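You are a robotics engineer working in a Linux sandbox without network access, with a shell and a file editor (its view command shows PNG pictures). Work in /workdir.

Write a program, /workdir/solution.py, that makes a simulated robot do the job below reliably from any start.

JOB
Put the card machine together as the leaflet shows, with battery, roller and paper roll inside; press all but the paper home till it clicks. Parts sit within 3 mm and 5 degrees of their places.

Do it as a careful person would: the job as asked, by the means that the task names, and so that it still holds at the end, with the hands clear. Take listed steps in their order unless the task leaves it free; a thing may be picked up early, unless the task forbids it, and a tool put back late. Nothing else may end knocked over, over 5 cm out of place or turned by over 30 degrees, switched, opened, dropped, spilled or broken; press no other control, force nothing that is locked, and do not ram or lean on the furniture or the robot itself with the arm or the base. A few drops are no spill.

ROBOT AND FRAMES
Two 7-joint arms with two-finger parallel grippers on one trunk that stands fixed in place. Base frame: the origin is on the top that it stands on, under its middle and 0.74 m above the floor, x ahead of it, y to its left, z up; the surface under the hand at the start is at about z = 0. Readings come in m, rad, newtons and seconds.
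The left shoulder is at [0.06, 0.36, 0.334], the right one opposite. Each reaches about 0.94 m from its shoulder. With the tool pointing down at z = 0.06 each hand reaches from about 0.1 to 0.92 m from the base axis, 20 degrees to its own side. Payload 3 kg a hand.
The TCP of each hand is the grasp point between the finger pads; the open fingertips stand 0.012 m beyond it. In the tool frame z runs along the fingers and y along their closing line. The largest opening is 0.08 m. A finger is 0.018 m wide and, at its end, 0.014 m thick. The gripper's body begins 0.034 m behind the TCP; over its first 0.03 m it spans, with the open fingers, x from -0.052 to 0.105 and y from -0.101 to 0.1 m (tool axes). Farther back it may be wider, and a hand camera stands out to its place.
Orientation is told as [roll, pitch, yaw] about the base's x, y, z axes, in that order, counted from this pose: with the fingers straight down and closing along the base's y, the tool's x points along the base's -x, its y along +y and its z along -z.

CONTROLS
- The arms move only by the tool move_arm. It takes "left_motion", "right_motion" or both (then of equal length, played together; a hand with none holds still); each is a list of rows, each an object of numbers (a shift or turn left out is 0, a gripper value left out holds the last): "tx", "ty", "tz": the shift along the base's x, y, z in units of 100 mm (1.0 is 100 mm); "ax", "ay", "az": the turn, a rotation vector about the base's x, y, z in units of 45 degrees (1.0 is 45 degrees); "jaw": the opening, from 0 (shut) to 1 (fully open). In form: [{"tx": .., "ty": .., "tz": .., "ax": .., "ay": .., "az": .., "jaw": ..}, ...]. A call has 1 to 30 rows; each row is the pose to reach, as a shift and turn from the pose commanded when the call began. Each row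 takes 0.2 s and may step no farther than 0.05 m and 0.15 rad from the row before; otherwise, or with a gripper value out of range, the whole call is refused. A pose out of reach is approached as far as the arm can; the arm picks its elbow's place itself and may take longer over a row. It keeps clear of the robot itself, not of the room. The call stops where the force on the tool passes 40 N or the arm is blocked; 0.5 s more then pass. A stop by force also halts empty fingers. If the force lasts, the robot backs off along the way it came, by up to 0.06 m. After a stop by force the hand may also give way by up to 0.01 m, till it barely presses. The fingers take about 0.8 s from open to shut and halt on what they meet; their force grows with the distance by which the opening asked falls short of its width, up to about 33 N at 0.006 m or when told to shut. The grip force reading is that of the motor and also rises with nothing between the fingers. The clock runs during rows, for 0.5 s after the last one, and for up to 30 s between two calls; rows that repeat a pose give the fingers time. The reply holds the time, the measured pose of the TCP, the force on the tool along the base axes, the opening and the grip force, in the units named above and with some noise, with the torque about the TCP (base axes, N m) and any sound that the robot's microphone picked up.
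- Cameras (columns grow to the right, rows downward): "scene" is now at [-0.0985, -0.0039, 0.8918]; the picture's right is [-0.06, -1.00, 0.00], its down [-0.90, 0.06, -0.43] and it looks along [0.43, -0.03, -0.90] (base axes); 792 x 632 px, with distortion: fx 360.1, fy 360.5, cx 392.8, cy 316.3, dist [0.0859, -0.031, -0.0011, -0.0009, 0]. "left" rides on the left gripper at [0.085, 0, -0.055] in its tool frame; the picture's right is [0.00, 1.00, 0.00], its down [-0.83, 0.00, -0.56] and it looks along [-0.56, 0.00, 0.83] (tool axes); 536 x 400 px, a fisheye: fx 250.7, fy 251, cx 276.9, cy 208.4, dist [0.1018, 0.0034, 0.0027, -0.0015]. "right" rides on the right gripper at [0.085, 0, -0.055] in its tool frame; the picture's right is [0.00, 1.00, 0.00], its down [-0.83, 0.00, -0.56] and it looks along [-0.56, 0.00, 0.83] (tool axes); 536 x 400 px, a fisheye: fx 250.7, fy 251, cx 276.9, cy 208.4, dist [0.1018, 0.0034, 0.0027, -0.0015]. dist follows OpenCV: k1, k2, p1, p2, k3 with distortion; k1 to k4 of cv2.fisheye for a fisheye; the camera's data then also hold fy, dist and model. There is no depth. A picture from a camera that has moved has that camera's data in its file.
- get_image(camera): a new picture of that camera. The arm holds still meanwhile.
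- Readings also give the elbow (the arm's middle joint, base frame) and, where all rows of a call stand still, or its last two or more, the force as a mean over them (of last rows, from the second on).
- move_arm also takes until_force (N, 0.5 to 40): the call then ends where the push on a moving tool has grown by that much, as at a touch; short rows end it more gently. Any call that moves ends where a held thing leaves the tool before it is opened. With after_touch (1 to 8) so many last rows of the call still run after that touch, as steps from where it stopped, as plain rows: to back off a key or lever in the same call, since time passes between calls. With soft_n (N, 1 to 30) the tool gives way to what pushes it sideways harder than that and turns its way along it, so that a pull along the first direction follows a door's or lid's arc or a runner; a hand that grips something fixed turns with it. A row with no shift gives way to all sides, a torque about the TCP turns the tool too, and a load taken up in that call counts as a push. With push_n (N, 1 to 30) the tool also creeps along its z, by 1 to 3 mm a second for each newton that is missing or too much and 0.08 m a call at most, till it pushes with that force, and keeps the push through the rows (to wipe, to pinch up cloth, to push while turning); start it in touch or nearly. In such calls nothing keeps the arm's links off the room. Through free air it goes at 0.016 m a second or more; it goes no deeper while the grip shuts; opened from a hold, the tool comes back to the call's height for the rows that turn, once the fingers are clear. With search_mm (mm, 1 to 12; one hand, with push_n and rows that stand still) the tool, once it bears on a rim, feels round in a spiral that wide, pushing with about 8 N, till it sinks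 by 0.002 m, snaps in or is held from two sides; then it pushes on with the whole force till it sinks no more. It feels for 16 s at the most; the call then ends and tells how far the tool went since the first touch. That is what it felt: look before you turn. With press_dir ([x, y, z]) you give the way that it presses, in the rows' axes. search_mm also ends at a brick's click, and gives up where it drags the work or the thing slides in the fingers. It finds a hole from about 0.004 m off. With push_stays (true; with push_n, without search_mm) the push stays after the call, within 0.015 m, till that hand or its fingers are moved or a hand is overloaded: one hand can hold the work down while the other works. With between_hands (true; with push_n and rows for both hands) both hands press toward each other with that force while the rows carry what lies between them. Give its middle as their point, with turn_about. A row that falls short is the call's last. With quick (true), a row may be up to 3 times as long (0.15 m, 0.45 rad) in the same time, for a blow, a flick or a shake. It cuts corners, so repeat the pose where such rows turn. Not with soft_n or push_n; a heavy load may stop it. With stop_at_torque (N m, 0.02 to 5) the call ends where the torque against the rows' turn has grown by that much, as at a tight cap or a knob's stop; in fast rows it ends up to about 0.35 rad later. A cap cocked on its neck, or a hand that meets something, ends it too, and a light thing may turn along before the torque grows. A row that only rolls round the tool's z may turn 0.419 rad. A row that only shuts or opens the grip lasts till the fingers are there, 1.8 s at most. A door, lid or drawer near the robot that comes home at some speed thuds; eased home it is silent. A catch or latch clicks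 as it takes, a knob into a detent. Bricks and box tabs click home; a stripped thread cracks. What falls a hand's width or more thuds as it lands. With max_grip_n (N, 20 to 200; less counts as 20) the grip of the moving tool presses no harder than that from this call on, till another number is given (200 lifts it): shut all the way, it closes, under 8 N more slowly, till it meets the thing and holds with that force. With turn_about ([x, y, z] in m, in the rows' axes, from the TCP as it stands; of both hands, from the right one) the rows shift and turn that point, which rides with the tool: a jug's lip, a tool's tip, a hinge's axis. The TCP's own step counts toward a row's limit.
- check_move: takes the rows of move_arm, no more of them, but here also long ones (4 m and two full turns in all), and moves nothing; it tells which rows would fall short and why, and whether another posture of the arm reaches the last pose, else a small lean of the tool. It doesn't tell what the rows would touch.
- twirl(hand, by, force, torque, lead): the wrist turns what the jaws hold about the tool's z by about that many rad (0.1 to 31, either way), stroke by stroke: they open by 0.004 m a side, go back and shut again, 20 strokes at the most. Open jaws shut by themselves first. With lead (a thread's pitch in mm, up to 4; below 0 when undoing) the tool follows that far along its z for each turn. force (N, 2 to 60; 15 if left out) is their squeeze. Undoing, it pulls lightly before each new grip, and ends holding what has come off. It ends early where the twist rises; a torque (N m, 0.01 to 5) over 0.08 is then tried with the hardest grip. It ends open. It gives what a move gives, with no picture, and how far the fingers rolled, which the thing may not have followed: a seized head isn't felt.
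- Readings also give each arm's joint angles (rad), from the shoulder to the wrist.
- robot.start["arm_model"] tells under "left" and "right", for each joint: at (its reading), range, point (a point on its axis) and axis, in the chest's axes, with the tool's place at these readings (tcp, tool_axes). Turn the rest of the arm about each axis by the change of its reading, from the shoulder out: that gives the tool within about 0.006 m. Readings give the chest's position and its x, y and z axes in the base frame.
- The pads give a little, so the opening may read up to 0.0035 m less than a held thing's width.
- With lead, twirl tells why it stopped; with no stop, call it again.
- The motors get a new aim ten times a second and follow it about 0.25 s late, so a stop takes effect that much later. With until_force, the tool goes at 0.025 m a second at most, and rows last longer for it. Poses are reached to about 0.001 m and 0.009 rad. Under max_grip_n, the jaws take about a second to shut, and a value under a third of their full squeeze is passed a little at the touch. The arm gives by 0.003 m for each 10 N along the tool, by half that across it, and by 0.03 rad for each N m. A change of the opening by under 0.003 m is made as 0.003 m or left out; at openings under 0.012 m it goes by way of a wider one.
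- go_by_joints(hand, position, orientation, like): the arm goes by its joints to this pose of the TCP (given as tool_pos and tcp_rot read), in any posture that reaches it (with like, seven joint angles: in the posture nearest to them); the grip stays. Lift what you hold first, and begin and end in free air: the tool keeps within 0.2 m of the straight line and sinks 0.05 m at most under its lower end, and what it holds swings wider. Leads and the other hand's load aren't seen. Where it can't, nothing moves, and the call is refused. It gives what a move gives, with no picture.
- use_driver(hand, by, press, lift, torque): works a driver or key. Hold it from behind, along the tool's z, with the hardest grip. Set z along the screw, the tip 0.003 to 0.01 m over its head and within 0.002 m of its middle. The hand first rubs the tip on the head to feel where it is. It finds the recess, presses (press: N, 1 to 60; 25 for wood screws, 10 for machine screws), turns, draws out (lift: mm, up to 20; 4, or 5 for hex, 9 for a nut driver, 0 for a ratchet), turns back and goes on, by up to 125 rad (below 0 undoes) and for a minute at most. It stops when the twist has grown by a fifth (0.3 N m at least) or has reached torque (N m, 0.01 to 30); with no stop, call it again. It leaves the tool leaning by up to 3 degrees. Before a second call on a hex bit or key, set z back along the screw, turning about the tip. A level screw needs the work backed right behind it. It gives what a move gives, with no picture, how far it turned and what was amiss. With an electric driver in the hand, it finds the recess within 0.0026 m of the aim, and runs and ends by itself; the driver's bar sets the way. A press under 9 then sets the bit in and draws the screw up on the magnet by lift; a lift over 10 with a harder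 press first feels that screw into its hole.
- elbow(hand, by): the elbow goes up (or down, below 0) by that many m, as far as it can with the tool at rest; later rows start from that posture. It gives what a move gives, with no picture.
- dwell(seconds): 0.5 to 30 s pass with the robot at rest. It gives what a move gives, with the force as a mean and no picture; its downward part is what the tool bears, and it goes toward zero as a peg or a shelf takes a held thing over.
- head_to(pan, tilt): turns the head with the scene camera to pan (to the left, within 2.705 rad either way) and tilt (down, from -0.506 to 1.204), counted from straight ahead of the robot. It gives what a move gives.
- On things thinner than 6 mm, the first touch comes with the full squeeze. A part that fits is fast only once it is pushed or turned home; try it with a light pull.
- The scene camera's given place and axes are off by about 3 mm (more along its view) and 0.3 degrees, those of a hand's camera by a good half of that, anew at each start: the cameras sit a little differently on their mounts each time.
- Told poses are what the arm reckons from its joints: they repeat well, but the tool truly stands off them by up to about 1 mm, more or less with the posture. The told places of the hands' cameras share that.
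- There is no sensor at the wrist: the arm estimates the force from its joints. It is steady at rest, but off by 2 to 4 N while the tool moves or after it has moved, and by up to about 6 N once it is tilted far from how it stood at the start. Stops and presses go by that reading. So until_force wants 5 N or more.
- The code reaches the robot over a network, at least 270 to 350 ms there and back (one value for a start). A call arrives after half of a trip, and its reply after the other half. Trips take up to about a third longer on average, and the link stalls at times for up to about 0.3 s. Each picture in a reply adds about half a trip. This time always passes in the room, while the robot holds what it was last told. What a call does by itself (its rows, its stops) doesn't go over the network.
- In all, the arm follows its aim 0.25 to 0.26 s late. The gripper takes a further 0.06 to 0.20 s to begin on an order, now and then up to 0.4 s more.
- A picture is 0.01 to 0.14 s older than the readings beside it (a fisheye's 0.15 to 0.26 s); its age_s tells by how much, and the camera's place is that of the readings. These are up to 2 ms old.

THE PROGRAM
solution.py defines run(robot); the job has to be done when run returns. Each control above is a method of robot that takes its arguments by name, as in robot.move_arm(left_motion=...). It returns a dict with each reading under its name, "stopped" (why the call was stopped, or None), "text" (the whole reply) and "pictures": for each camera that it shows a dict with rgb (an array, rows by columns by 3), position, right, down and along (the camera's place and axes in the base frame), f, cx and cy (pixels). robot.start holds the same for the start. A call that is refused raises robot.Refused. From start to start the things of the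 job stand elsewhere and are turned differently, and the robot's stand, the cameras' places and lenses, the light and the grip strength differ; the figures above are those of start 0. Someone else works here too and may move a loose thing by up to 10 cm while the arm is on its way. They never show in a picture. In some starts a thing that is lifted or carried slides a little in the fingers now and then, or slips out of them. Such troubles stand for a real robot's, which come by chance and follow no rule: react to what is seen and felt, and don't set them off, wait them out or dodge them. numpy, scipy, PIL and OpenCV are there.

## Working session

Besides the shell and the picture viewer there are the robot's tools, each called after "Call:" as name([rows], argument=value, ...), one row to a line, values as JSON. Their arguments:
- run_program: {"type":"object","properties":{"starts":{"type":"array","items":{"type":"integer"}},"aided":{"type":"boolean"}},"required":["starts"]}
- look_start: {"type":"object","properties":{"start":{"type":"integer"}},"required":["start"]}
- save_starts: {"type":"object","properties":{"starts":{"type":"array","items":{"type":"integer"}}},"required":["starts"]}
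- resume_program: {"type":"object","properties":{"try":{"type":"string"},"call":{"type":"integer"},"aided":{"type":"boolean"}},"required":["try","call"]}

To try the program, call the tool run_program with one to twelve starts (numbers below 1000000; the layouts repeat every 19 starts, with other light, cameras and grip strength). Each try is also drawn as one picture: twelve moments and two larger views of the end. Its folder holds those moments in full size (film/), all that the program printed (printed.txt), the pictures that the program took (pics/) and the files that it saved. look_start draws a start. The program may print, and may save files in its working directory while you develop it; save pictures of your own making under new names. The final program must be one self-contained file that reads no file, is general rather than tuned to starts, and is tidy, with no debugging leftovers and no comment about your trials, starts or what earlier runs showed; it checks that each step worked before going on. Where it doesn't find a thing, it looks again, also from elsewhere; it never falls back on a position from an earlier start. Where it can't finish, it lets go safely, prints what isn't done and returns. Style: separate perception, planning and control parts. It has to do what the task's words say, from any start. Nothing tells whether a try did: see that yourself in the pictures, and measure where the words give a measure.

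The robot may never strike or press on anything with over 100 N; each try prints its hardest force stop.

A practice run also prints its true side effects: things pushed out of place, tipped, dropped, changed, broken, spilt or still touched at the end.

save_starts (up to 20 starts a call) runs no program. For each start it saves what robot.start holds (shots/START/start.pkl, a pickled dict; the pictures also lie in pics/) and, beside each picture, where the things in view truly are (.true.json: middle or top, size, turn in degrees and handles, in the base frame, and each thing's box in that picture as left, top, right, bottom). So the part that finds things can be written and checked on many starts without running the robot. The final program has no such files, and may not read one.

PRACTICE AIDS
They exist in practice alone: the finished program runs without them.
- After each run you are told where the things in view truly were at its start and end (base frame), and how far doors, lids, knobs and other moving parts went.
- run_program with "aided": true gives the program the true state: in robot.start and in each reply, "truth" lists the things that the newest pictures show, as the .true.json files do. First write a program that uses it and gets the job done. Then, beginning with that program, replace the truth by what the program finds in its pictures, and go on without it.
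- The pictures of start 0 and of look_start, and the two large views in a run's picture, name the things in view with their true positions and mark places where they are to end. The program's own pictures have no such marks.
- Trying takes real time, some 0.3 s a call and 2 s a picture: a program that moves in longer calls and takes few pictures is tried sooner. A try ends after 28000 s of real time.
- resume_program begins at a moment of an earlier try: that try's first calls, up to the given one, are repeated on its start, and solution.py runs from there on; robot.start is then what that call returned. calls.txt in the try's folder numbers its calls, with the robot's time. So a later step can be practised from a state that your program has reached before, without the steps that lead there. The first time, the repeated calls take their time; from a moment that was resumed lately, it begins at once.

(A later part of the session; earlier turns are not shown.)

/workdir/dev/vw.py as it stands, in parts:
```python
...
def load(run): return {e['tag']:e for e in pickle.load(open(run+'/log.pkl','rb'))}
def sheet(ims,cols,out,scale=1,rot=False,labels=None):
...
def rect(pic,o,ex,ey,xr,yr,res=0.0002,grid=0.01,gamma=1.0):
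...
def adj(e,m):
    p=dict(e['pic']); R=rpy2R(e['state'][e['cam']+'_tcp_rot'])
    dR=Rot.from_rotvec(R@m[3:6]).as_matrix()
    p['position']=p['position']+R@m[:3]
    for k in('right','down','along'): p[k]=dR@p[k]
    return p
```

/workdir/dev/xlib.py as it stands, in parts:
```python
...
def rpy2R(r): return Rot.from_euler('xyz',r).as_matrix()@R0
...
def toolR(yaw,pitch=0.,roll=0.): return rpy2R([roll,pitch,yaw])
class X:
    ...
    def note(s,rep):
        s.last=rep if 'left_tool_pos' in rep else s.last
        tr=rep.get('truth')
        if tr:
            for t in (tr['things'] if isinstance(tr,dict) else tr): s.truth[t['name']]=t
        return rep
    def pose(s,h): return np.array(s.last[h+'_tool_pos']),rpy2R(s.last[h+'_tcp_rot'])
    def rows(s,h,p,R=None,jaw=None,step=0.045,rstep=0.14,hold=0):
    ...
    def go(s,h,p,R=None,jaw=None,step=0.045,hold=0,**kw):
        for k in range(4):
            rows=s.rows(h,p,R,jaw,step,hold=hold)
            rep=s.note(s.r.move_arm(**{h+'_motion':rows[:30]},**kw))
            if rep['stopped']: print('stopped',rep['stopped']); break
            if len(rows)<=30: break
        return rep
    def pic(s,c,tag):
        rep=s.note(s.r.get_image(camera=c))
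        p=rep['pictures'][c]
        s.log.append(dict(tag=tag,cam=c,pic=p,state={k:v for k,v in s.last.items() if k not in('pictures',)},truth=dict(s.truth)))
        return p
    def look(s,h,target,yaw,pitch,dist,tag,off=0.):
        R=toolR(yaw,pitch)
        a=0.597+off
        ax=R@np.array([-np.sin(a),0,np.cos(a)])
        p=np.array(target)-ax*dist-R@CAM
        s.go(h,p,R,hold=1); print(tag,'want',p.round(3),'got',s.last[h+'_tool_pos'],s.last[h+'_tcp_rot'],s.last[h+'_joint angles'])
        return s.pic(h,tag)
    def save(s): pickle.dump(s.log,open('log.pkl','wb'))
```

```bash
cd /workdir; cut -c1-220 runs/004_start0/printed.txt | head -120
```

```text
   truth battery [0.486, -0.025, 0.006] 48.0 0 [0.0, 0.012]
down [0.4858, -0.0252, 0.0164] [-0.003, 0.004, -0.733] F [0.8, 0.9, 0.2] gap 0.08 0.0 None {}
grip [0.4859, -0.0252, 0.0163] [-0.004, 0.003, -0.735] F [0.9, -0.3, 0.5] gap 0.0351 32.4 None {}
   truth battery [0.486, -0.024, 0.006] 48.0 0 [0.0, 0.012]
   truth battery [0.485, -0.024, 0.11] 48.0 0 [0.104, 0.116]
over [0.2646, -0.0507, 0.062] [-0.002, -0.003, 3.14] F [0.8, 0.7, 0.1] gap 0.0351 32.6 None {}
   truth battery [0.267, -0.05, 0.051] -90.0 0 [0.045, 0.057]
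near [0.2651, -0.0497, 0.0424] [-0.002, 0.005, 3.14] F [0.1, 0.3, -1.1] gap 0.0351 33.1 None {}
   truth battery [0.267, -0.05, 0.032] -90.0 0 [0.026, 0.038]
push6 [0.2652, -0.0504, 0.0389] [-0.004, 0.009, 3.14] F [0.1, 0.3, 4.9] gap 0.0351 33.0 None {}
   truth battery [0.267, -0.05, 0.029] -90.0 1 [0.022, 0.035]
push12 [0.265, -0.0504, 0.0385] [0.0, 0.014, 3.138] F [-0.7, -0.5, 9.6] gap 0.0351 33.4 None {}
   truth battery [0.267, -0.05, 0.028] -90.0 2 [0.021, 0.035]
push20 [0.2647, -0.0507, 0.0378] [0.002, 0.009, 3.138] F [-2.4, 3.8, 20.8] gap 0.0352 33.0 None {}
   truth battery [0.267, -0.051, 0.028] -90.0 3 [0.02, 0.035]
push28 [0.2648, -0.051, 0.0376] [0.002, 0.009, 3.136] F [-3.1, 5.8, 27.8] gap 0.0351 32.9 None {}
   truth battery [0.267, -0.051, 0.028] -90.0 3 [0.02, 0.035]
open [0.2634, -0.0512, 0.0377] [0.002, 0.009, 3.136] F [-0.2, 0.8, 0.3] gap 0.0441 0.0 None {}
   truth battery [0.266, -0.051, 0.027] -90.0 0 [0.021, 0.033]
   truth keypad [0.274, 0.236, 0.011] 24.0 0 [0.0, 0.022]
down [0.2748, 0.2361, 0.0192] [0.0, 0.0, 1.993] F [2.1, -0.1, 1.0] gap 0.08 0.0 None {}
grip [0.2747, 0.2361, 0.0192] [0.0, 0.002, 1.993] F [2.0, 0.1, 0.8] gap 0.0594 33.3 None {}
   truth keypad [0.275, 0.236, 0.011] 24.0 0 [0.0, 0.022]
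   truth keypad [0.273, 0.236, 0.111] 24.0 0 [0.1, 0.122]
over [0.2651, -0.0506, 0.0601] [0.002, -0.002, 0.0] F [1.5, 0.8, 0.9] gap 0.0594 33.1 None {}
   truth keypad [0.265, -0.05, 0.052] -90.0 0 [0.041, 0.063]
near [0.265, -0.0501, 0.0413] [0.002, 0.007, 0.0] F [0.7, -1.5, 1.2] gap 0.0594 33.2 None {}
   truth keypad [0.265, -0.05, 0.033] -90.0 0 [0.022, 0.044]
push6 [0.2649, -0.0494, 0.0368] [0.002, 0.007, 0.0] F [0.1, 0.0, 6.9] gap 0.0594 32.6 None {}
   truth keypad [0.265, -0.049, 0.028] -90.0 0 [0.017, 0.039]
push12 [0.265, -0.0497, 0.0357] [0.0, 0.003, 0.0] F [-1.5, -0.6, 11.9] gap 0.0594 32.7 None {'heard': 'snap'}
   truth keypad [0.265, -0.049, 0.027] -90.0 0 [0.016, 0.038]
push20 [0.265, -0.0496, 0.0357] [0.0, 0.003, 0.0] F [-2.9, -3.1, 20.9] gap 0.0594 32.8 None {}
   truth keypad [0.265, -0.049, 0.027] -90.0 0 [0.016, 0.038]
push28 [0.2651, -0.0496, 0.0357] [0.0, 0.003, 0.0] F [-4.7, -5.1, 29.7] gap 0.0594 33.1 None {}
   truth keypad [0.265, -0.049, 0.027] -90.0 0 [0.016, 0.038]
open [0.2652, -0.0499, 0.0355] [0.0, 0.003, 0.0] F [1.9, 0.1, 0.9] gap 0.0684 0.1 None {}
   truth keypad [0.265, -0.05, 0.027] -90.0 0 [0.016, 0.038]
   truth screen [0.463, 0.067, 0.01] -58.0 0 [0.0, 0.02]
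down [0.4623, 0.0671, 0.0193] [-0.002, -0.002, 0.558] F [2.5, 0.2, 0.9] gap 0.08 0.2 None {}
grip [0.4623, 0.067, 0.0192] [-0.002, -0.002, 0.558] F [2.4, 0.3, 1.0] gap 0.0595 32.8 None {}
   truth screen [0.463, 0.067, 0.01] -58.0 0 [0.0, 0.02]
   truth screen [0.464, 0.068, 0.111] -58.0 0 [0.101, 0.121]
over [0.3285, -0.0501, 0.0601] [0.003, 0.0, -0.002] F [1.5, 0.8, 1.0] gap 0.0595 33.1 None {}
   truth screen [0.329, -0.05, 0.051] -90.0 0 [0.041, 0.061]
near [0.3272, -0.0496, 0.0408] [-0.005, 0.002, 0.007] F [1.8, -0.5, 0.7] gap 0.0595 32.9 None {}
   truth screen [0.328, -0.049, 0.032] -89.0 0 [0.021, 0.042]
push6 [0.3271, -0.0494, 0.0365] [-0.004, 0.0, 0.007] F [-0.1, -2.6, 8.6] gap 0.0595 33.4 None {}
   truth screen [0.328, -0.049, 0.027] -89.0 0 [0.017, 0.038]
push12 [0.3272, -0.0497, 0.0355] [-0.002, 0.0, 0.007] F [-0.9, -2.9, 12.1] gap 0.0595 32.4 None {'heard': 'snap'}
   truth screen [0.328, -0.049, 0.026] -89.0 0 [0.016, 0.036]
push20 [0.3272, -0.0497, 0.0355] [-0.002, 0.0, 0.007] F [-2.5, -4.6, 19.3] gap 0.0595 33.5 None {}
   truth screen [0.328, -0.049, 0.026] -89.0 0 [0.016, 0.036]
push28 [0.3273, -0.0497, 0.0355] [-0.002, 0.0, 0.007] F [-4.3, -6.9, 27.8] gap 0.0595 33.2 None {}
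   truth screen [0.328, -0.049, 0.026] -89.0 0 [0.016, 0.036]
open [0.3271, -0.05, 0.0353] [-0.003, 0.0, 0.007] F [-0.1, 0.7, 0.4] gap 0.0685 0.1 None {}
   truth screen [0.327, -0.05, 0.026] -89.0 0 [0.016, 0.036]
   truth roller [0.379, 0.098, 0.004] -117.0 0 [0.0, 0.009]
down [0.3785, 0.0979, 0.0175] [0.002, 0.0, -0.475] F [0.3, -0.3, 0.3] gap 0.08 0.0 None {}
grip [0.3785, 0.098, 0.0174] [0.002, 0.0, -0.466] F [-0.2, 0.0, -0.2] gap 0.0568 33.2 None {}
   truth roller [0.38, 0.099, 0.004] -117.0 0 [0.0, 0.009]
   truth roller [0.38, 0.099, 0.107] -117.0 0 [0.102, 0.111]
over [0.3663, -0.05, 0.0622] [0.0, -0.002, 0.0] F [-0.7, 0.0, -0.1] gap 0.0568 32.8 None {}
   truth roller [0.368, -0.049, 0.049] -90.0 0 [0.044, 0.053]
near [0.3655, -0.05, 0.0399] [0.0, 0.005, 0.0] F [0.5, -0.9, 0.9] gap 0.0568 33.0 None {}
   truth roller [0.367, -0.049, 0.027] -90.0 0 [0.022, 0.031]
open [0.3655, -0.0499, 0.0398] [0.0, 0.005, 0.0] F [0.1, -0.2, -0.7] gap 0.0658 0.1 None {}
   truth roller [0.367, -0.049, 0.024] -90.0 0 [0.02, 0.029]
push6 [0.3667, -0.0501, 0.0417] [0.0, 0.002, -0.002] F [-1.2, 0.1, 6.4] gap 0.0 25.6 None {'heard': 'snap'}
   truth roller [0.367, -0.049, 0.025] -90.0 0 [0.02, 0.029]
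push12 [0.3667, -0.05, 0.0417] [-0.002, 0.0, 0.0] F [-0.2, -1.0, 11.1] gap 0.0 25.8 None {}
   truth roller [0.367, -0.049, 0.025] -90.0 0 [0.02, 0.029]
push20 [0.3667, -0.05, 0.0417] [-0.002, 0.0, 0.0] F [-2.2, 0.9, 19.3] gap 0.0 25.6 None {}
   truth roller [0.367, -0.049, 0.025] -90.0 0 [0.02, 0.029]
push28 [0.3668, -0.0501, 0.0417] [-0.004, 0.002, 0.0] F [-4.5, 2.9, 27.9] gap 0.0 25.8 None {}
   truth roller [0.367, -0.049, 0.025] -90.0 0 [0.02, 0.029]
   truth roller [0.367, -0.049, 0.025] -90.0 0 [0.02, 0.029]
   truth paper [0.2, -0.23, 0.015] 141.0 0 [0.0, 0.03]
down [0.2003, -0.2301, 0.0212] [-0.004, -0.004, -2.25] F [0.2, 1.8, 0.2] gap 0.08 0.1 None {}
grip [0.2001, -0.23, 0.0211] [0.002, 0.0, -2.25] F [0.1, 0.9, 0.9] gap 0.0569 32.9 None {}
   truth paper [0.201, -0.231, 0.015] 141.0 0 [0.0, 0.03]
   truth paper [0.2, -0.23, 0.114] 142.0 1 [0.098, 0.129]
over [0.393, -0.05, 0.066] [-0.004, -0.004, 0.002] F [0.5, 0.0, -0.5] gap 0.0569 32.9 None {}
   truth paper [0.395, -0.049, 0.06] -89.0 0 [0.044, 0.075]
near [0.3928, -0.0494, 0.0418] [-0.004, 0.005, 0.002] F [-0.6, 0.1, -0.3] gap 0.0569 33.4 None {}
   truth paper [0.395, -0.049, 0.036] -89.0 1 [0.02, 0.051]
open [0.3928, -0.0493, 0.0417] [-0.004, 0.005, 0.002] F [-0.6, 0.0, 0.1] gap 0.065 0.1 None {}
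   truth paper [0.395, -0.049, 0.035] -89.0 3 [0.019, 0.051]
   truth cover [0.303, -0.388, 0.02] 79.0 0 [0.0, 0.04]
down [0.3108, -0.3419, 0.1391] [0.005, 0.0, -0.181] F [-0.1, 1.4, 1.0] gap 0.08 0.0 None {'left hand out of reach, approached as far as the arm can': 'row 1 (row 1: the arm would meet the other arm; short by 0.038 m and 
grip [0.3108, -0.3419, 0.139] [0.005, 0.0, -0.181] F [-0.2, 1.4, 0.9] gap 0.0 24.4 None {}
   truth cover [0.303, -0.388, 0.02] 79.0 0 [0.0, 0.04]
   truth cover [0.303, -0.388, 0.02] 79.0 0 [0.0, 0.04]
over [0.3845, -0.0501, 0.0907] [0.003, 0.006, 3.142] F [0.2, 1.1, -0.8] gap 0.0 24.5 None {}
   truth cover [0.303, -0.388, 0.02] 79.0 0 [0.0, 0.04]
near [0.3836, -0.0503, 0.0614] [0.002, 0.002, 3.14] F [-4.5, 1.9, 17.1] gap 0.0 24.0 None {}
   truth cover [0.303, -0.388, 0.02] 79.0 0 [0.0, 0.04]
push6 [0.3837, -0.0503, 0.0615] [0.002, -0.002, 3.14] F [-2.0, -1.4, 6.2] gap 0.0 24.6 None {}
   truth cover [0.303, -0.388, 0.02] 79.0 0 [0.0, 0.04]
push12 [0.3837, -0.0503, 0.0614] [0.002, 0.0, 3.14] F [-3.8, 0.9, 14.4] gap 0.0 24.6 None {}
   truth cover [0.303, -0.388, 0.02] 79.0 0 [0.0, 0.04]
push20 [0.3837, -0.0503, 0.0614] [0.002, 0.004, 3.14] F [-5.1, 2.7, 19.7] gap 0.0 24.4 None {}
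   truth cover [0.303, -0.388, 0.02] 79.0 0 [0.0, 0.04]
push28 [0.3837, -0.0504, 0.0613] [0.002, 0.005, 3.14] F [-6.7, 5.0, 27.9] gap 0.0 24.6 None {}
   truth cover [0.303, -0.388, 0.02] 79.0 0 [0.0, 0.04]
open [0.3838, -0.0502, 0.0614] [0.0, 0.007, 3.14] F [-0.8, 0.3, -1.3] gap 0.079 0.0 None {}
   truth cover [0.303, -0.388, 0.02] 79.0 0 [0.0, 0.04]
   truth shield [0.456, -0.149, 0.022] -89.0 0 [0.0, 0.044]
down [0.4607, -0.1482, 0.0341] [0.002, 0.0, 0.018] F [1.4, 1.7, 1.5] gap 0.08 0.0 None {}
grip [0.4608, -0.1482, 0.0341] [0.0, -0.007, 0.017] F [1.4, 1.3, 0.2] gap 0.0673 33.4 None {}
   truth shield [0.456, -0.148, 0.022] -89.0 0 [0.0, 0.044]
   truth shield [0.456, -0.149, 0.108] -89.0 1 [0.086, 0.13]
over [0.2742, -0.0496, 0.075] [-0.005, 0.002, -0.002] F [0.4, 0.2, 1.2] gap 0.0673 33.0 None {}
   truth shield [0.269, -0.05, 0.063] -90.0 1 [0.04, 0.085]
near [0.2744, -0.0501, 0.0562] [0.004, -0.007, 0.005] F [0.3, 1.2, 0.6] gap 0.0673 33.3 None {}
   truth shield [0.27, -0.05, 0.044] -90.0 0 [0.022, 0.066]
push6 [0.2747, -0.05, 0.0514] [0.004, -0.007, 0.005] F [-0.3, -0.3, 11.3] gap 0.0673 33.1 None {}
   truth shield [0.27, -0.05, 0.039] -90.0 0 [0.017, 0.061]
push12 [0.2741, -0.0503, 0.0503] [0.0, -0.009, 0.007] F [0.0, -1.3, 12.1] gap 0.0673 32.7 None {'heard': 'snap'}
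   truth shield [0.269, -0.05, 0.038] -90.0 0 [0.016, 0.06]
```

```bash
cd /workdir; cat dev/xlib.py > solution.py; cat >> solution.py <<'EOF'
import time
STD=('stopped','text','t','truth','pictures','chest position','chest axes','head pan, tilt')
def brief(tag,rep,h):
    print(tag,rep['t'],rep[h+'_tool_pos'],rep[h+'_tcp_rot'],'F',rep[h+'_contact_force'],'gap',rep[h+'_finger_gap'],rep['stopped'],{k:v for k,v in rep.items() if k not in STD and not k.startswith(('left_','right_')) and 'allow' not in k})
def run(robot):
    x=X(robot); r=np.radians
    park=dict(left=[0.26,0.70,0.35],right=[0.26,-0.70,0.35])
    brief('park',x.go('left',park['left'],toolR(r(60))),'left'); x.go('right',park['right'],toolR(r(-60)))
    print(x.last['left_joint angles'],x.last['right_joint angles'])
    x.pic('scene','parked')
    h='right'
    x.go(h,[0.4,-0.3,0.2],toolR(0)); brief('a',x.go(h,[0.3,-0.05,0.1],toolR(0)),h)
    def mv(tag,rows,**k): brief(tag,x.note(robot.move_arm(**{h+'_motion':rows},**k)),h)
    for i in range(3): mv('zero',[{}]*2)
    for i in range(4): mv('+.3x',[dict(tx=0.003)]*2)
    for i in range(4): mv('-.3x',[dict(tx=-0.003)]*2)
    for i in range(3): mv('+1y',[dict(ty=0.01)]*2)
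    for i in range(3): mv('-1y',[dict(ty=-0.01)]*2)
    for i in range(4): mv('-2z',[dict(tz=-0.02)]*2)
    for i in range(4): mv('-5z',[dict(tz=-0.05)]*2)
    for i in range(3): mv('+10z',[dict(tz=0.1)]*2)
    for i in range(3): mv('-10z',[dict(tz=-0.1)]*2)
    x.go(h,[0.42,-0.3,0.1],toolR(0),jaw=0);x.go(h,[0.42,-0.3,0.025],toolR(0))
    mv('touch',[dict(tz=-0.02*i) for i in range(1,12)],until_force=6)
    mv('zero',[{}]*2); mv('up',[dict(tz=0.1)]*2)
    mv('push',[{}]*4,push_n=10);mv('up',[dict(tz=0.1,jaw=1)]*5);mv('push',[{}]*4,push_n=10);mv('up',[dict(tz=0.4)]*2)
    x.go(h,[0.42,-0.3,0.15],toolR(0))
    T=lambda n:np.array(x.truth[n]['centre'])
    x.look(h,T('thermal paper roll'),r(51),0.597,0.15,'papertop')
    x.go(h,[0.42,-0.3,0.2],toolR(0)); x.go(h,park[h],toolR(r(-60)))
    h='left'
    x.go(h,[0.45,0.3,0.25],toolR(0))
    t=time.time()
    for yaw in range(-180,180,45):
        p0,Ra=x.pose(h); rows=[]
        for p in ([0.3,0.05,0.15],[0.087,-0.019,0.09],[0.087,-0.019,0.016]):
            rv=Rot.from_matrix(toolR(r(yaw))@Ra.T).as_rotvec()
            rows.append(dict(zip(('tx','ty','tz','ax','ay','az'),[float(v) for v in (*((p-p0)*10),*(rv*4/np.pi))])))
        print(yaw,robot.check_move(left_motion=rows)['text'],time.time()-t)
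    x.go(h,[0.4,-0.2,0.2],toolR(r(-11))); x.pic('scene','s'); x.go(h,T('printer cover')+[0,0,0.15]); x.pic('scene','s')
    c=T('printer cover'); yw=r(x.truth['printer cover']['yaw']-90)
    x.look(h,c,yw,0.5,0.16,'covertop')
    x.look(h,c,yw,-0.2,0.15,'cover0')
    x.look(h,c,yw-np.pi/2,-0.2,0.15,'cover1')
    x.go(h,c+[0,0,0.08],toolR(yw));x.go(h,c+[0,0,0.014],toolR(yw)); mv('grip',[dict(jaw=0)]); x.go(h,c+[0,0,0.15]); x.pic(h,'coverheld')
    x.go(h,[0.4,0.05,0.3],toolR(r(-90),-1.2))
    x.go('right',[0.42,-0.3,0.25],toolR(0)); x.go('right',[0.4,-0.08,0.27],toolR(r(90),-0.97)); x.pic('right','coverunder')
    x.go('right',[0.42,-0.3,0.25],toolR(r(90),-0.97))
    x.go(h,[0.45,0.3,0.15],toolR(0)); x.go(h,[0.45,0.3,0.035],toolR(0)); mv('open',[dict(jaw=1)]); x.go(h,[0.45,0.3,0.15],toolR(0))
    for n in('screen','battery'):
        c=T('card machine '+n); yw=r((x.truth['card machine '+n]['yaw'])%180-90)
        x.go(h,c+[0,0,0.08],toolR(yw));x.go(h,[*c[:2],0.017],toolR(yw)); mv('grip',[dict(jaw=0)]); x.go(h,c+[0,0,0.15])
        x.go(h,[0.4,0.05,0.3],toolR(r(-90),-1.2)); x.go('right',[0.4,-0.07,0.27],toolR(r(90),-0.97)); x.pic('right',n+'under')
        x.go('right',[0.42,-0.3,0.25],toolR(r(90),-0.97))
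        x.go(h,c+[0,0,0.12],toolR(yw));x.go(h,[*c[:2],0.018],toolR(yw)); mv('open',[dict(jaw=1)]); x.go(h,c+[0,0,0.1])
    x.save()
EOF
```

```text
(no output)
```

Call:
run_program(starts=[0], aided=true)

```text
start 0: the program ran to its end; ended at 179 s after 107 calls; force stops 1, the hardest at 90 N; side effects: none; picture: runs/005_start0/film.png
truly, at the start (base frame, m): thermal paper roll middle [0.2, -0.23, 0.015], turned 141.0 degrees; card machine battery middle [0.486, -0.025, 0.006], turned 48.0 degrees; card machine keypad middle [0.274, 0.236, 0.011], turned 24.0 degrees; card machine screen middle [0.463, 0.067, 0.01], turned -58.0 degrees; printer roller middle [0.379, 0.098, 0.004], turned -117.0 degrees; printer cover middle [0.303, -0.388, 0.02], turned 79.0 degrees; privacy shield middle [0.456, -0.149, 0.022], turned -89.0 degrees; leaflet middle [0.654, 0.031, 0.133], turned -93.0 degrees; card machine body middle [0.321, -0.05, 0.017], turned -90.0 degrees
truly, at the end (base frame, m): thermal paper roll middle [0.2, -0.23, 0.015], turned 141.0 degrees; card machine battery middle [0.488, -0.025, 0.006], turned 48.0 degrees; card machine keypad middle [0.274, 0.236, 0.011], turned 24.0 degrees; card machine screen middle [0.48, 0.04, 0.01], turned -59.0 degrees; printer roller middle [0.379, 0.098, 0.004], turned -117.0 degrees; printer cover middle [0.444, 0.272, 0.02], turned 88.0 degrees; privacy shield middle [0.456, -0.149, 0.022], turned -89.0 degrees; leaflet middle [0.654, 0.031, 0.133], turned -93.0 degrees; card machine body middle [0.321, -0.05, 0.017], turned -90.0 degrees
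2
-135 left hand would fall short: row 3 (row 3: the arm would meet the robot's body; short by 0.048 m and 0.0 rad; no clear posture reaches the last pose from here) 1.1403472423553467
-90 left hand would fall short: row 2, 3 (row 2: the arm would meet the robot's body; short by 0.025 m and 0.0 rad; no clear posture reaches the last pose from here) 1.6590075492858887
-45 every row is in reach 1.9465641975402832
0 left hand would fall short: row 2, 3 (row 2: the arm would meet the robot's body; short by 0.028 m and 0.0 rad; no clear posture reaches the last pose from here; it does with the tool turned by [0.0, 0.524, 0.0] rad about the base axes) 2.89727520942688
45 left hand would fall short: row 2, 3 (row 2: the arm would meet the robot's body; short by 0.035 m and 0.0 rad; no clear posture reaches the last pose from here) 3.385370969772339
90 left hand would fall short: row 2, 3 (row 2: the arm would meet the robot's body; short by 0.084 m and 0.0 rad; no clear posture reaches the last pose from here) 3.9293482303619385
135 left hand would fall short: row 1, 2, 3 (row 1: the arm would meet the robot's body; short by 0.035 m and 0.262 rad; another posture of the arm reaches the last pose) 4.451716184616089
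covertop want [ 0.335 -0.394  0.09 ] got [0.3109, -0.3895, 0.1474] [-0.002, 0.148, -0.194] [1.07, 1.375, 0.689, 0.382, -0.545, 1.532, 1.108]
cover0 want [ 0.29  -0.386  0.088] got [0.3039, -0.3882, 0.1255] [0.0, 0.028, -0.194] [0.911, 1.199, 0.723, 0.88, -0.675, 1.267, 1.274]
cover1 want [ 0.305 -0.375  0.088] got [0.3056, -0.3752, 0.089] [-0.002, -0.204, -1.761] [0.641, 1.199, 0.904, 1.271, -0.92, 0.909, -0.148]
grip 107.7 [0.303, -0.3877, 0.034] [0.0, 0.0, -0.197] F [0.6, -0.2, 1.3] gap 0.0705 None {}
open 130.6 [0.4434, 0.2744, 0.0835] [-0.087, -0.113, -0.142] F [-0.1, -0.9, 0.0] gap 0.08 None {}
grip 135.5 [0.4421, 0.2671, 0.0812] [-0.087, -0.122, -0.106] F [1.3, 0.6, 0.1] gap 0.0 None {}
stopped stopped in row 3 (left hand): the force on the tool passed its limit at 90 N (the readings are from after the stop); the commanded pose is now the measured one
open 152.6 [0.463, 0.067, 0.0321] [0.005, 0.005, 0.562] F [-0.4, 0.3, 0.3] gap 0.08 None {'stops so far': '1, the hardest at 90 N'}
grip 160.1 [0.4863, -0.026, 0.0171] [0.004, -0.005, -0.751] F [-1.0, 0.5, 0.6] gap 0.0351 None {'stops so far': '1, the hardest at 90 N'}
open 177.6 [0.486, -0.0258, 0.0183] [-0.003, 0.0, -0.749] F [1.0, 0.5, 0.0] gap 0.08 None {'stops so far': '1, the hardest at 90 N'}
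```

```bash
cd /workdir; cut -c1-200 runs/005_start0/printed.txt | head -42;  python3 -c "
import sys; sys.path.insert(0,'dev')
from vw import *
L=load('runs/005_start0'); L.update(load('runs/004_start0'))
ks=['papertop','covertop','cover0','cover1','coverheld','coverunder','screenunder','batteryunder','battery_over','keypad_over','screen_over','roller_over','roller_near','paper_over','shield_over','shield_done']
sheet([L[k]['pic']['rgb'][:370,60:490] for k in ks],4,'v/a.png',1,True,ks)
"
```

```text
park 4.1 [0.2614, 0.7001, 0.3499] [0.0, 0.0, 1.043] F [0.0, -0.6, 0.3] gap 0.08 None {}
[-0.52, -0.543, -0.464, 2.503, -0.257, 1.145, 0.225] [-0.494, -0.555, -0.489, 2.506, -0.276, 1.147, 0.248]
a 14.0 [0.3, -0.0499, 0.1001] [0.004, 0.0, 0.0] F [1.0, 0.4, 1.0] gap 0.08 None {}
zero 16.0 [0.2993, -0.05, 0.1001] [0.006, 0.0, 0.0] F [0.7, 0.5, 0.7] gap 0.08 None {}
zero 17.2 [0.2994, -0.0499, 0.1001] [0.006, 0.0, 0.0] F [0.7, 0.4, 0.5] gap 0.08 None {}
zero 18.5 [0.2994, -0.0499, 0.1001] [0.006, 0.0, 0.0] F [0.8, 0.4, 0.5] gap 0.08 None {}
+.3x 19.7 [0.2994, -0.05, 0.1001] [0.006, 0.0, 0.0] F [0.8, 0.5, 0.5] gap 0.08 None {}
+.3x 20.9 [0.3001, -0.0502, 0.1] [0.006, 0.0, 0.0] F [0.9, 0.0, 1.4] gap 0.08 None {}
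+.3x 22.1 [0.3001, -0.0502, 0.1] [0.006, 0.0, 0.0] F [1.0, 0.0, 1.2] gap 0.08 None {}
+.3x 23.4 [0.3001, -0.0502, 0.1] [0.006, 0.0, 0.0] F [1.0, 0.1, 1.3] gap 0.08 None {}
-.3x 24.6 [0.3001, -0.0502, 0.1] [0.006, 0.0, 0.0] F [1.1, 0.0, 1.2] gap 0.08 None {}
-.3x 25.8 [0.3001, -0.0502, 0.1] [0.006, 0.0, 0.0] F [1.0, 0.1, 1.3] gap 0.08 None {}
-.3x 27.1 [0.2992, -0.0499, 0.1] [0.006, 0.0, 0.0] F [1.2, -0.2, 1.1] gap 0.08 None {}
-.3x 28.3 [0.2993, -0.0499, 0.1] [0.006, 0.0, 0.0] F [1.1, -0.1, 1.2] gap 0.08 None {}
+1y 29.5 [0.2993, -0.0499, 0.1] [0.006, 0.0, 0.0] F [1.1, 0.0, 1.2] gap 0.08 None {}
+1y 30.8 [0.2996, -0.0483, 0.0999] [0.006, 0.0, 0.0] F [1.3, -0.5, 1.0] gap 0.08 None {}
+1y 32.0 [0.2998, -0.0475, 0.1001] [0.006, 0.0, 0.0] F [1.0, 0.2, 1.0] gap 0.08 None {}
-1y 33.2 [0.2995, -0.0487, 0.1001] [0.006, 0.0, 0.0] F [1.2, 0.8, 1.8] gap 0.08 None {}
-1y 34.5 [0.2996, -0.0495, 0.0996] [0.006, 0.0, 0.0] F [0.3, 1.8, 0.6] gap 0.08 None {}
-1y 35.7 [0.2994, -0.0506, 0.0998] [0.006, 0.0, 0.0] F [0.2, 1.0, 0.7] gap 0.08 None {}
-2z 36.9 [0.2993, -0.0502, 0.0978] [0.006, 0.0, 0.0] F [1.3, 0.7, 0.8] gap 0.08 None {}
-2z 38.1 [0.2993, -0.0504, 0.0961] [0.006, 0.0, 0.0] F [0.9, 1.4, 0.3] gap 0.08 None {}
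-2z 39.4 [0.2993, -0.0505, 0.094] [0.006, 0.0, 0.0] F [0.1, 1.5, 0.1] gap 0.08 None {}
-2z 40.6 [0.2995, -0.0505, 0.0923] [0.006, 0.0, 0.0] F [-0.4, 0.5, 0.8] gap 0.08 None {}
-5z 41.8 [0.2994, -0.0506, 0.0868] [0.006, 0.0, 0.0] F [2.0, 0.1, 1.2] gap 0.08 None {}
-5z 43.1 [0.2993, -0.0504, 0.0821] [0.006, 0.0, 0.0] F [1.6, 0.2, 1.1] gap 0.08 None {}
-5z 44.3 [0.2994, -0.0506, 0.077] [0.006, 0.0, 0.0] F [0.7, 1.1, 0.8] gap 0.08 None {}
-5z 45.5 [0.2995, -0.0503, 0.0725] [0.006, 0.0, 0.0] F [0.2, 0.8, 1.7] gap 0.08 None {}
+10z 46.8 [0.2995, -0.0506, 0.0817] [0.006, 0.0, 0.0] F [1.1, -0.2, 0.0] gap 0.08 None {}
+10z 48.0 [0.2992, -0.0507, 0.0919] [0.006, 0.0, 0.0] F [0.4, 0.3, 0.0] gap 0.08 None {}
+10z 49.2 [0.2992, -0.0505, 0.1014] [0.006, 0.0, 0.0] F [0.8, 1.0, 0.7] gap 0.08 None {}
-10z 50.5 [0.2993, -0.0504, 0.0919] [0.006, 0.0, 0.0] F [-0.1, 0.6, 1.4] gap 0.08 None {}
-10z 51.7 [0.2987, -0.0504, 0.0823] [0.006, 0.0, 0.0] F [0.4, 0.1, 1.5] gap 0.08 None {}
-10z 52.9 [0.2989, -0.0502, 0.0715] [0.006, 0.0, 0.0] F [1.8, 0.5, -0.2] gap 0.08 None {}
touch 60.5 [0.4203, -0.3006, 0.0122] [0.0, -0.002, 0.003] F [1.0, 0.0, 0.6] gap 0.0 stopped in row 9 (right hand): the force on the tool changed by as much as was asked; the commanded pose now lies on
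zero 61.7 [0.4204, -0.3006, 0.0122] [0.0, -0.002, 0.003] F [1.0, -0.3, 0.7] gap 0.0 None {}
up 62.9 [0.4203, -0.3008, 0.0216] [0.0, -0.002, 0.003] F [1.5, -0.1, 0.1] gap 0.0 None {}
push 64.6 [0.4205, -0.3008, 0.0122] [0.0, -0.002, 0.003] F [-1.6, -0.3, 10.5] gap 0.0 None {}
up 66.4 [0.4199, -0.3007, 0.0192] [0.0, 0.0, 0.003] F [0.8, 0.6, 0.3] gap 0.08 None {}
push 68.1 [0.4204, -0.3002, 0.0121] [0.0, 0.0, 0.005] F [-1.0, 2.3, 12.1] gap 0.0796 None {}
up 69.3 [0.4203, -0.3014, 0.0479] [0.0, 0.0, 0.003] F [-0.2, 0.0, -0.1] gap 0.08 None {}
papertop want [ 0.225 -0.199  0.072] got [0.2249, -0.1993, 0.0722] [-0.007, 0.595, 0.885] [0.374, 0.059, 0.417, 2.841, -0.108, 0.843, 0.005]
```

View /workdir/v/a.png

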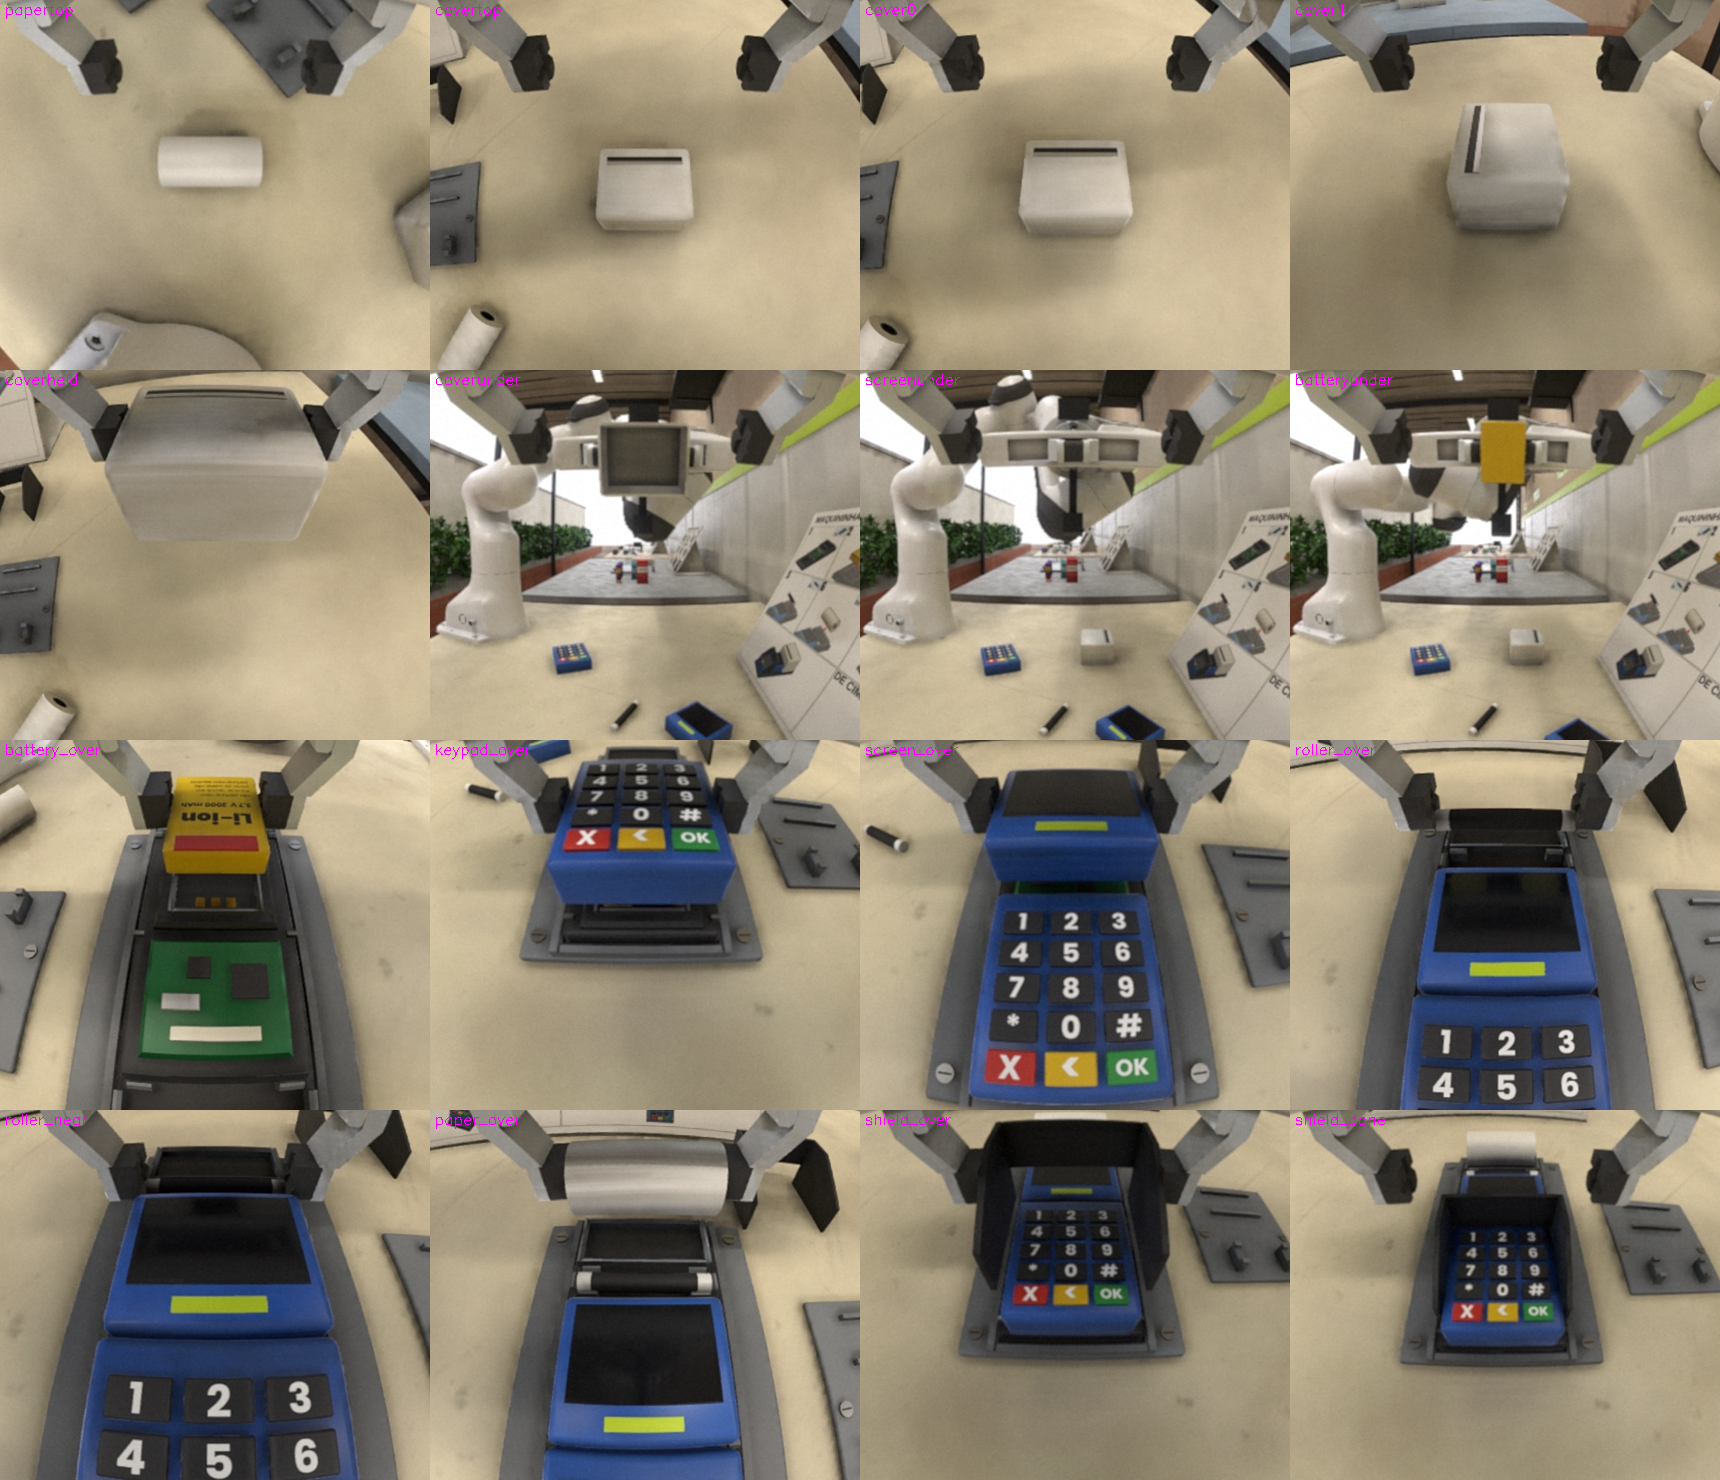

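```bash
cd /workdir; python3 -c "
import sys; sys.path.insert(0,'dev')
from vw import *
L=load('runs/003_start0'); L5=load('runs/005_start0'); m=np.load('dev/m0r.npy')
def R(e,n,z,mode='top',off=0):
    t=e['truth'][n]; a=np.radians(t['yaw']+90); ex=np.array([np.cos(a),np.sin(a),0]); ey=np.array([-ex[1],ex[0],0]); ez=np.array([0,0,1.])
    p=adj(e,m if e['cam']=='right' else 0*m); o=np.r_[t['centre'][:2],z]
    if mode=='top': return rect(p,o,ex,ey,(-.041,.041),(-.041,.041),0.00018,grid=0.01,gamma=.7)
    if mode=='side': return rect(p,o+off*ey,ex,ez,(-.041,.041),(-.041,.041),0.00018,grid=0.01,gamma=.7)
    if mode=='front': return rect(p,o+off*ex,ey,ez,(-.041,.041),(-.041,.041),0.00018,grid=0.01,gamma=.7)
I=[R(L['batterytop'],'card machine battery',.012),R(L['keypadtop'],'card machine keypad',.022),R(L['screentop'],'card machine screen',.02),R(L['rollertop'],'printer roller',.0045),
R(L5['cover0'],'printer cover',.04),R(L['shieldtop'],'privacy shield',.044),R(L['shield1'],'privacy shield',.022,'side',-.0335),R(L['shield0'],'privacy shield',.022,'front',.027)]
sheet(I,4,'v/a.png')
e=L5['papertop']; p=adj(e,m); Rt=rpy2R(e['state']['right_tcp_rot']); o=np.array(e['state']['right_tool_pos'])
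a=rect(p,o+Rt[:,0]*.009,Rt[:,1],-Rt[:,2],(-.075,.075),(-.02,.04),0.00016,grid=.005,gamma=.7)
L2=load('runs/002_start0')
b=rect(adj(L2['bodytop'],m),[.321,-.05,.006],[1,0,0],[0,1,0],(-.11,.11),(-.19,.06),0.0005,grid=.02,gamma=.7)
c=rect(adj(L2['bodytop1'],m),[.321,-.05,.006],[1,0,0],[0,1,0],(-.11,.11),(-.06,.06),0.0005,grid=.02,gamma=.7)
H=b.shape[0]
cv2.imwrite('v/b.png',np.hstack([np.pad(i,((0,H-i.shape[0]),(0,0),(0,0))) for i in (a,b,c)])[...,::-1])
"
```

```text
(no output)
```

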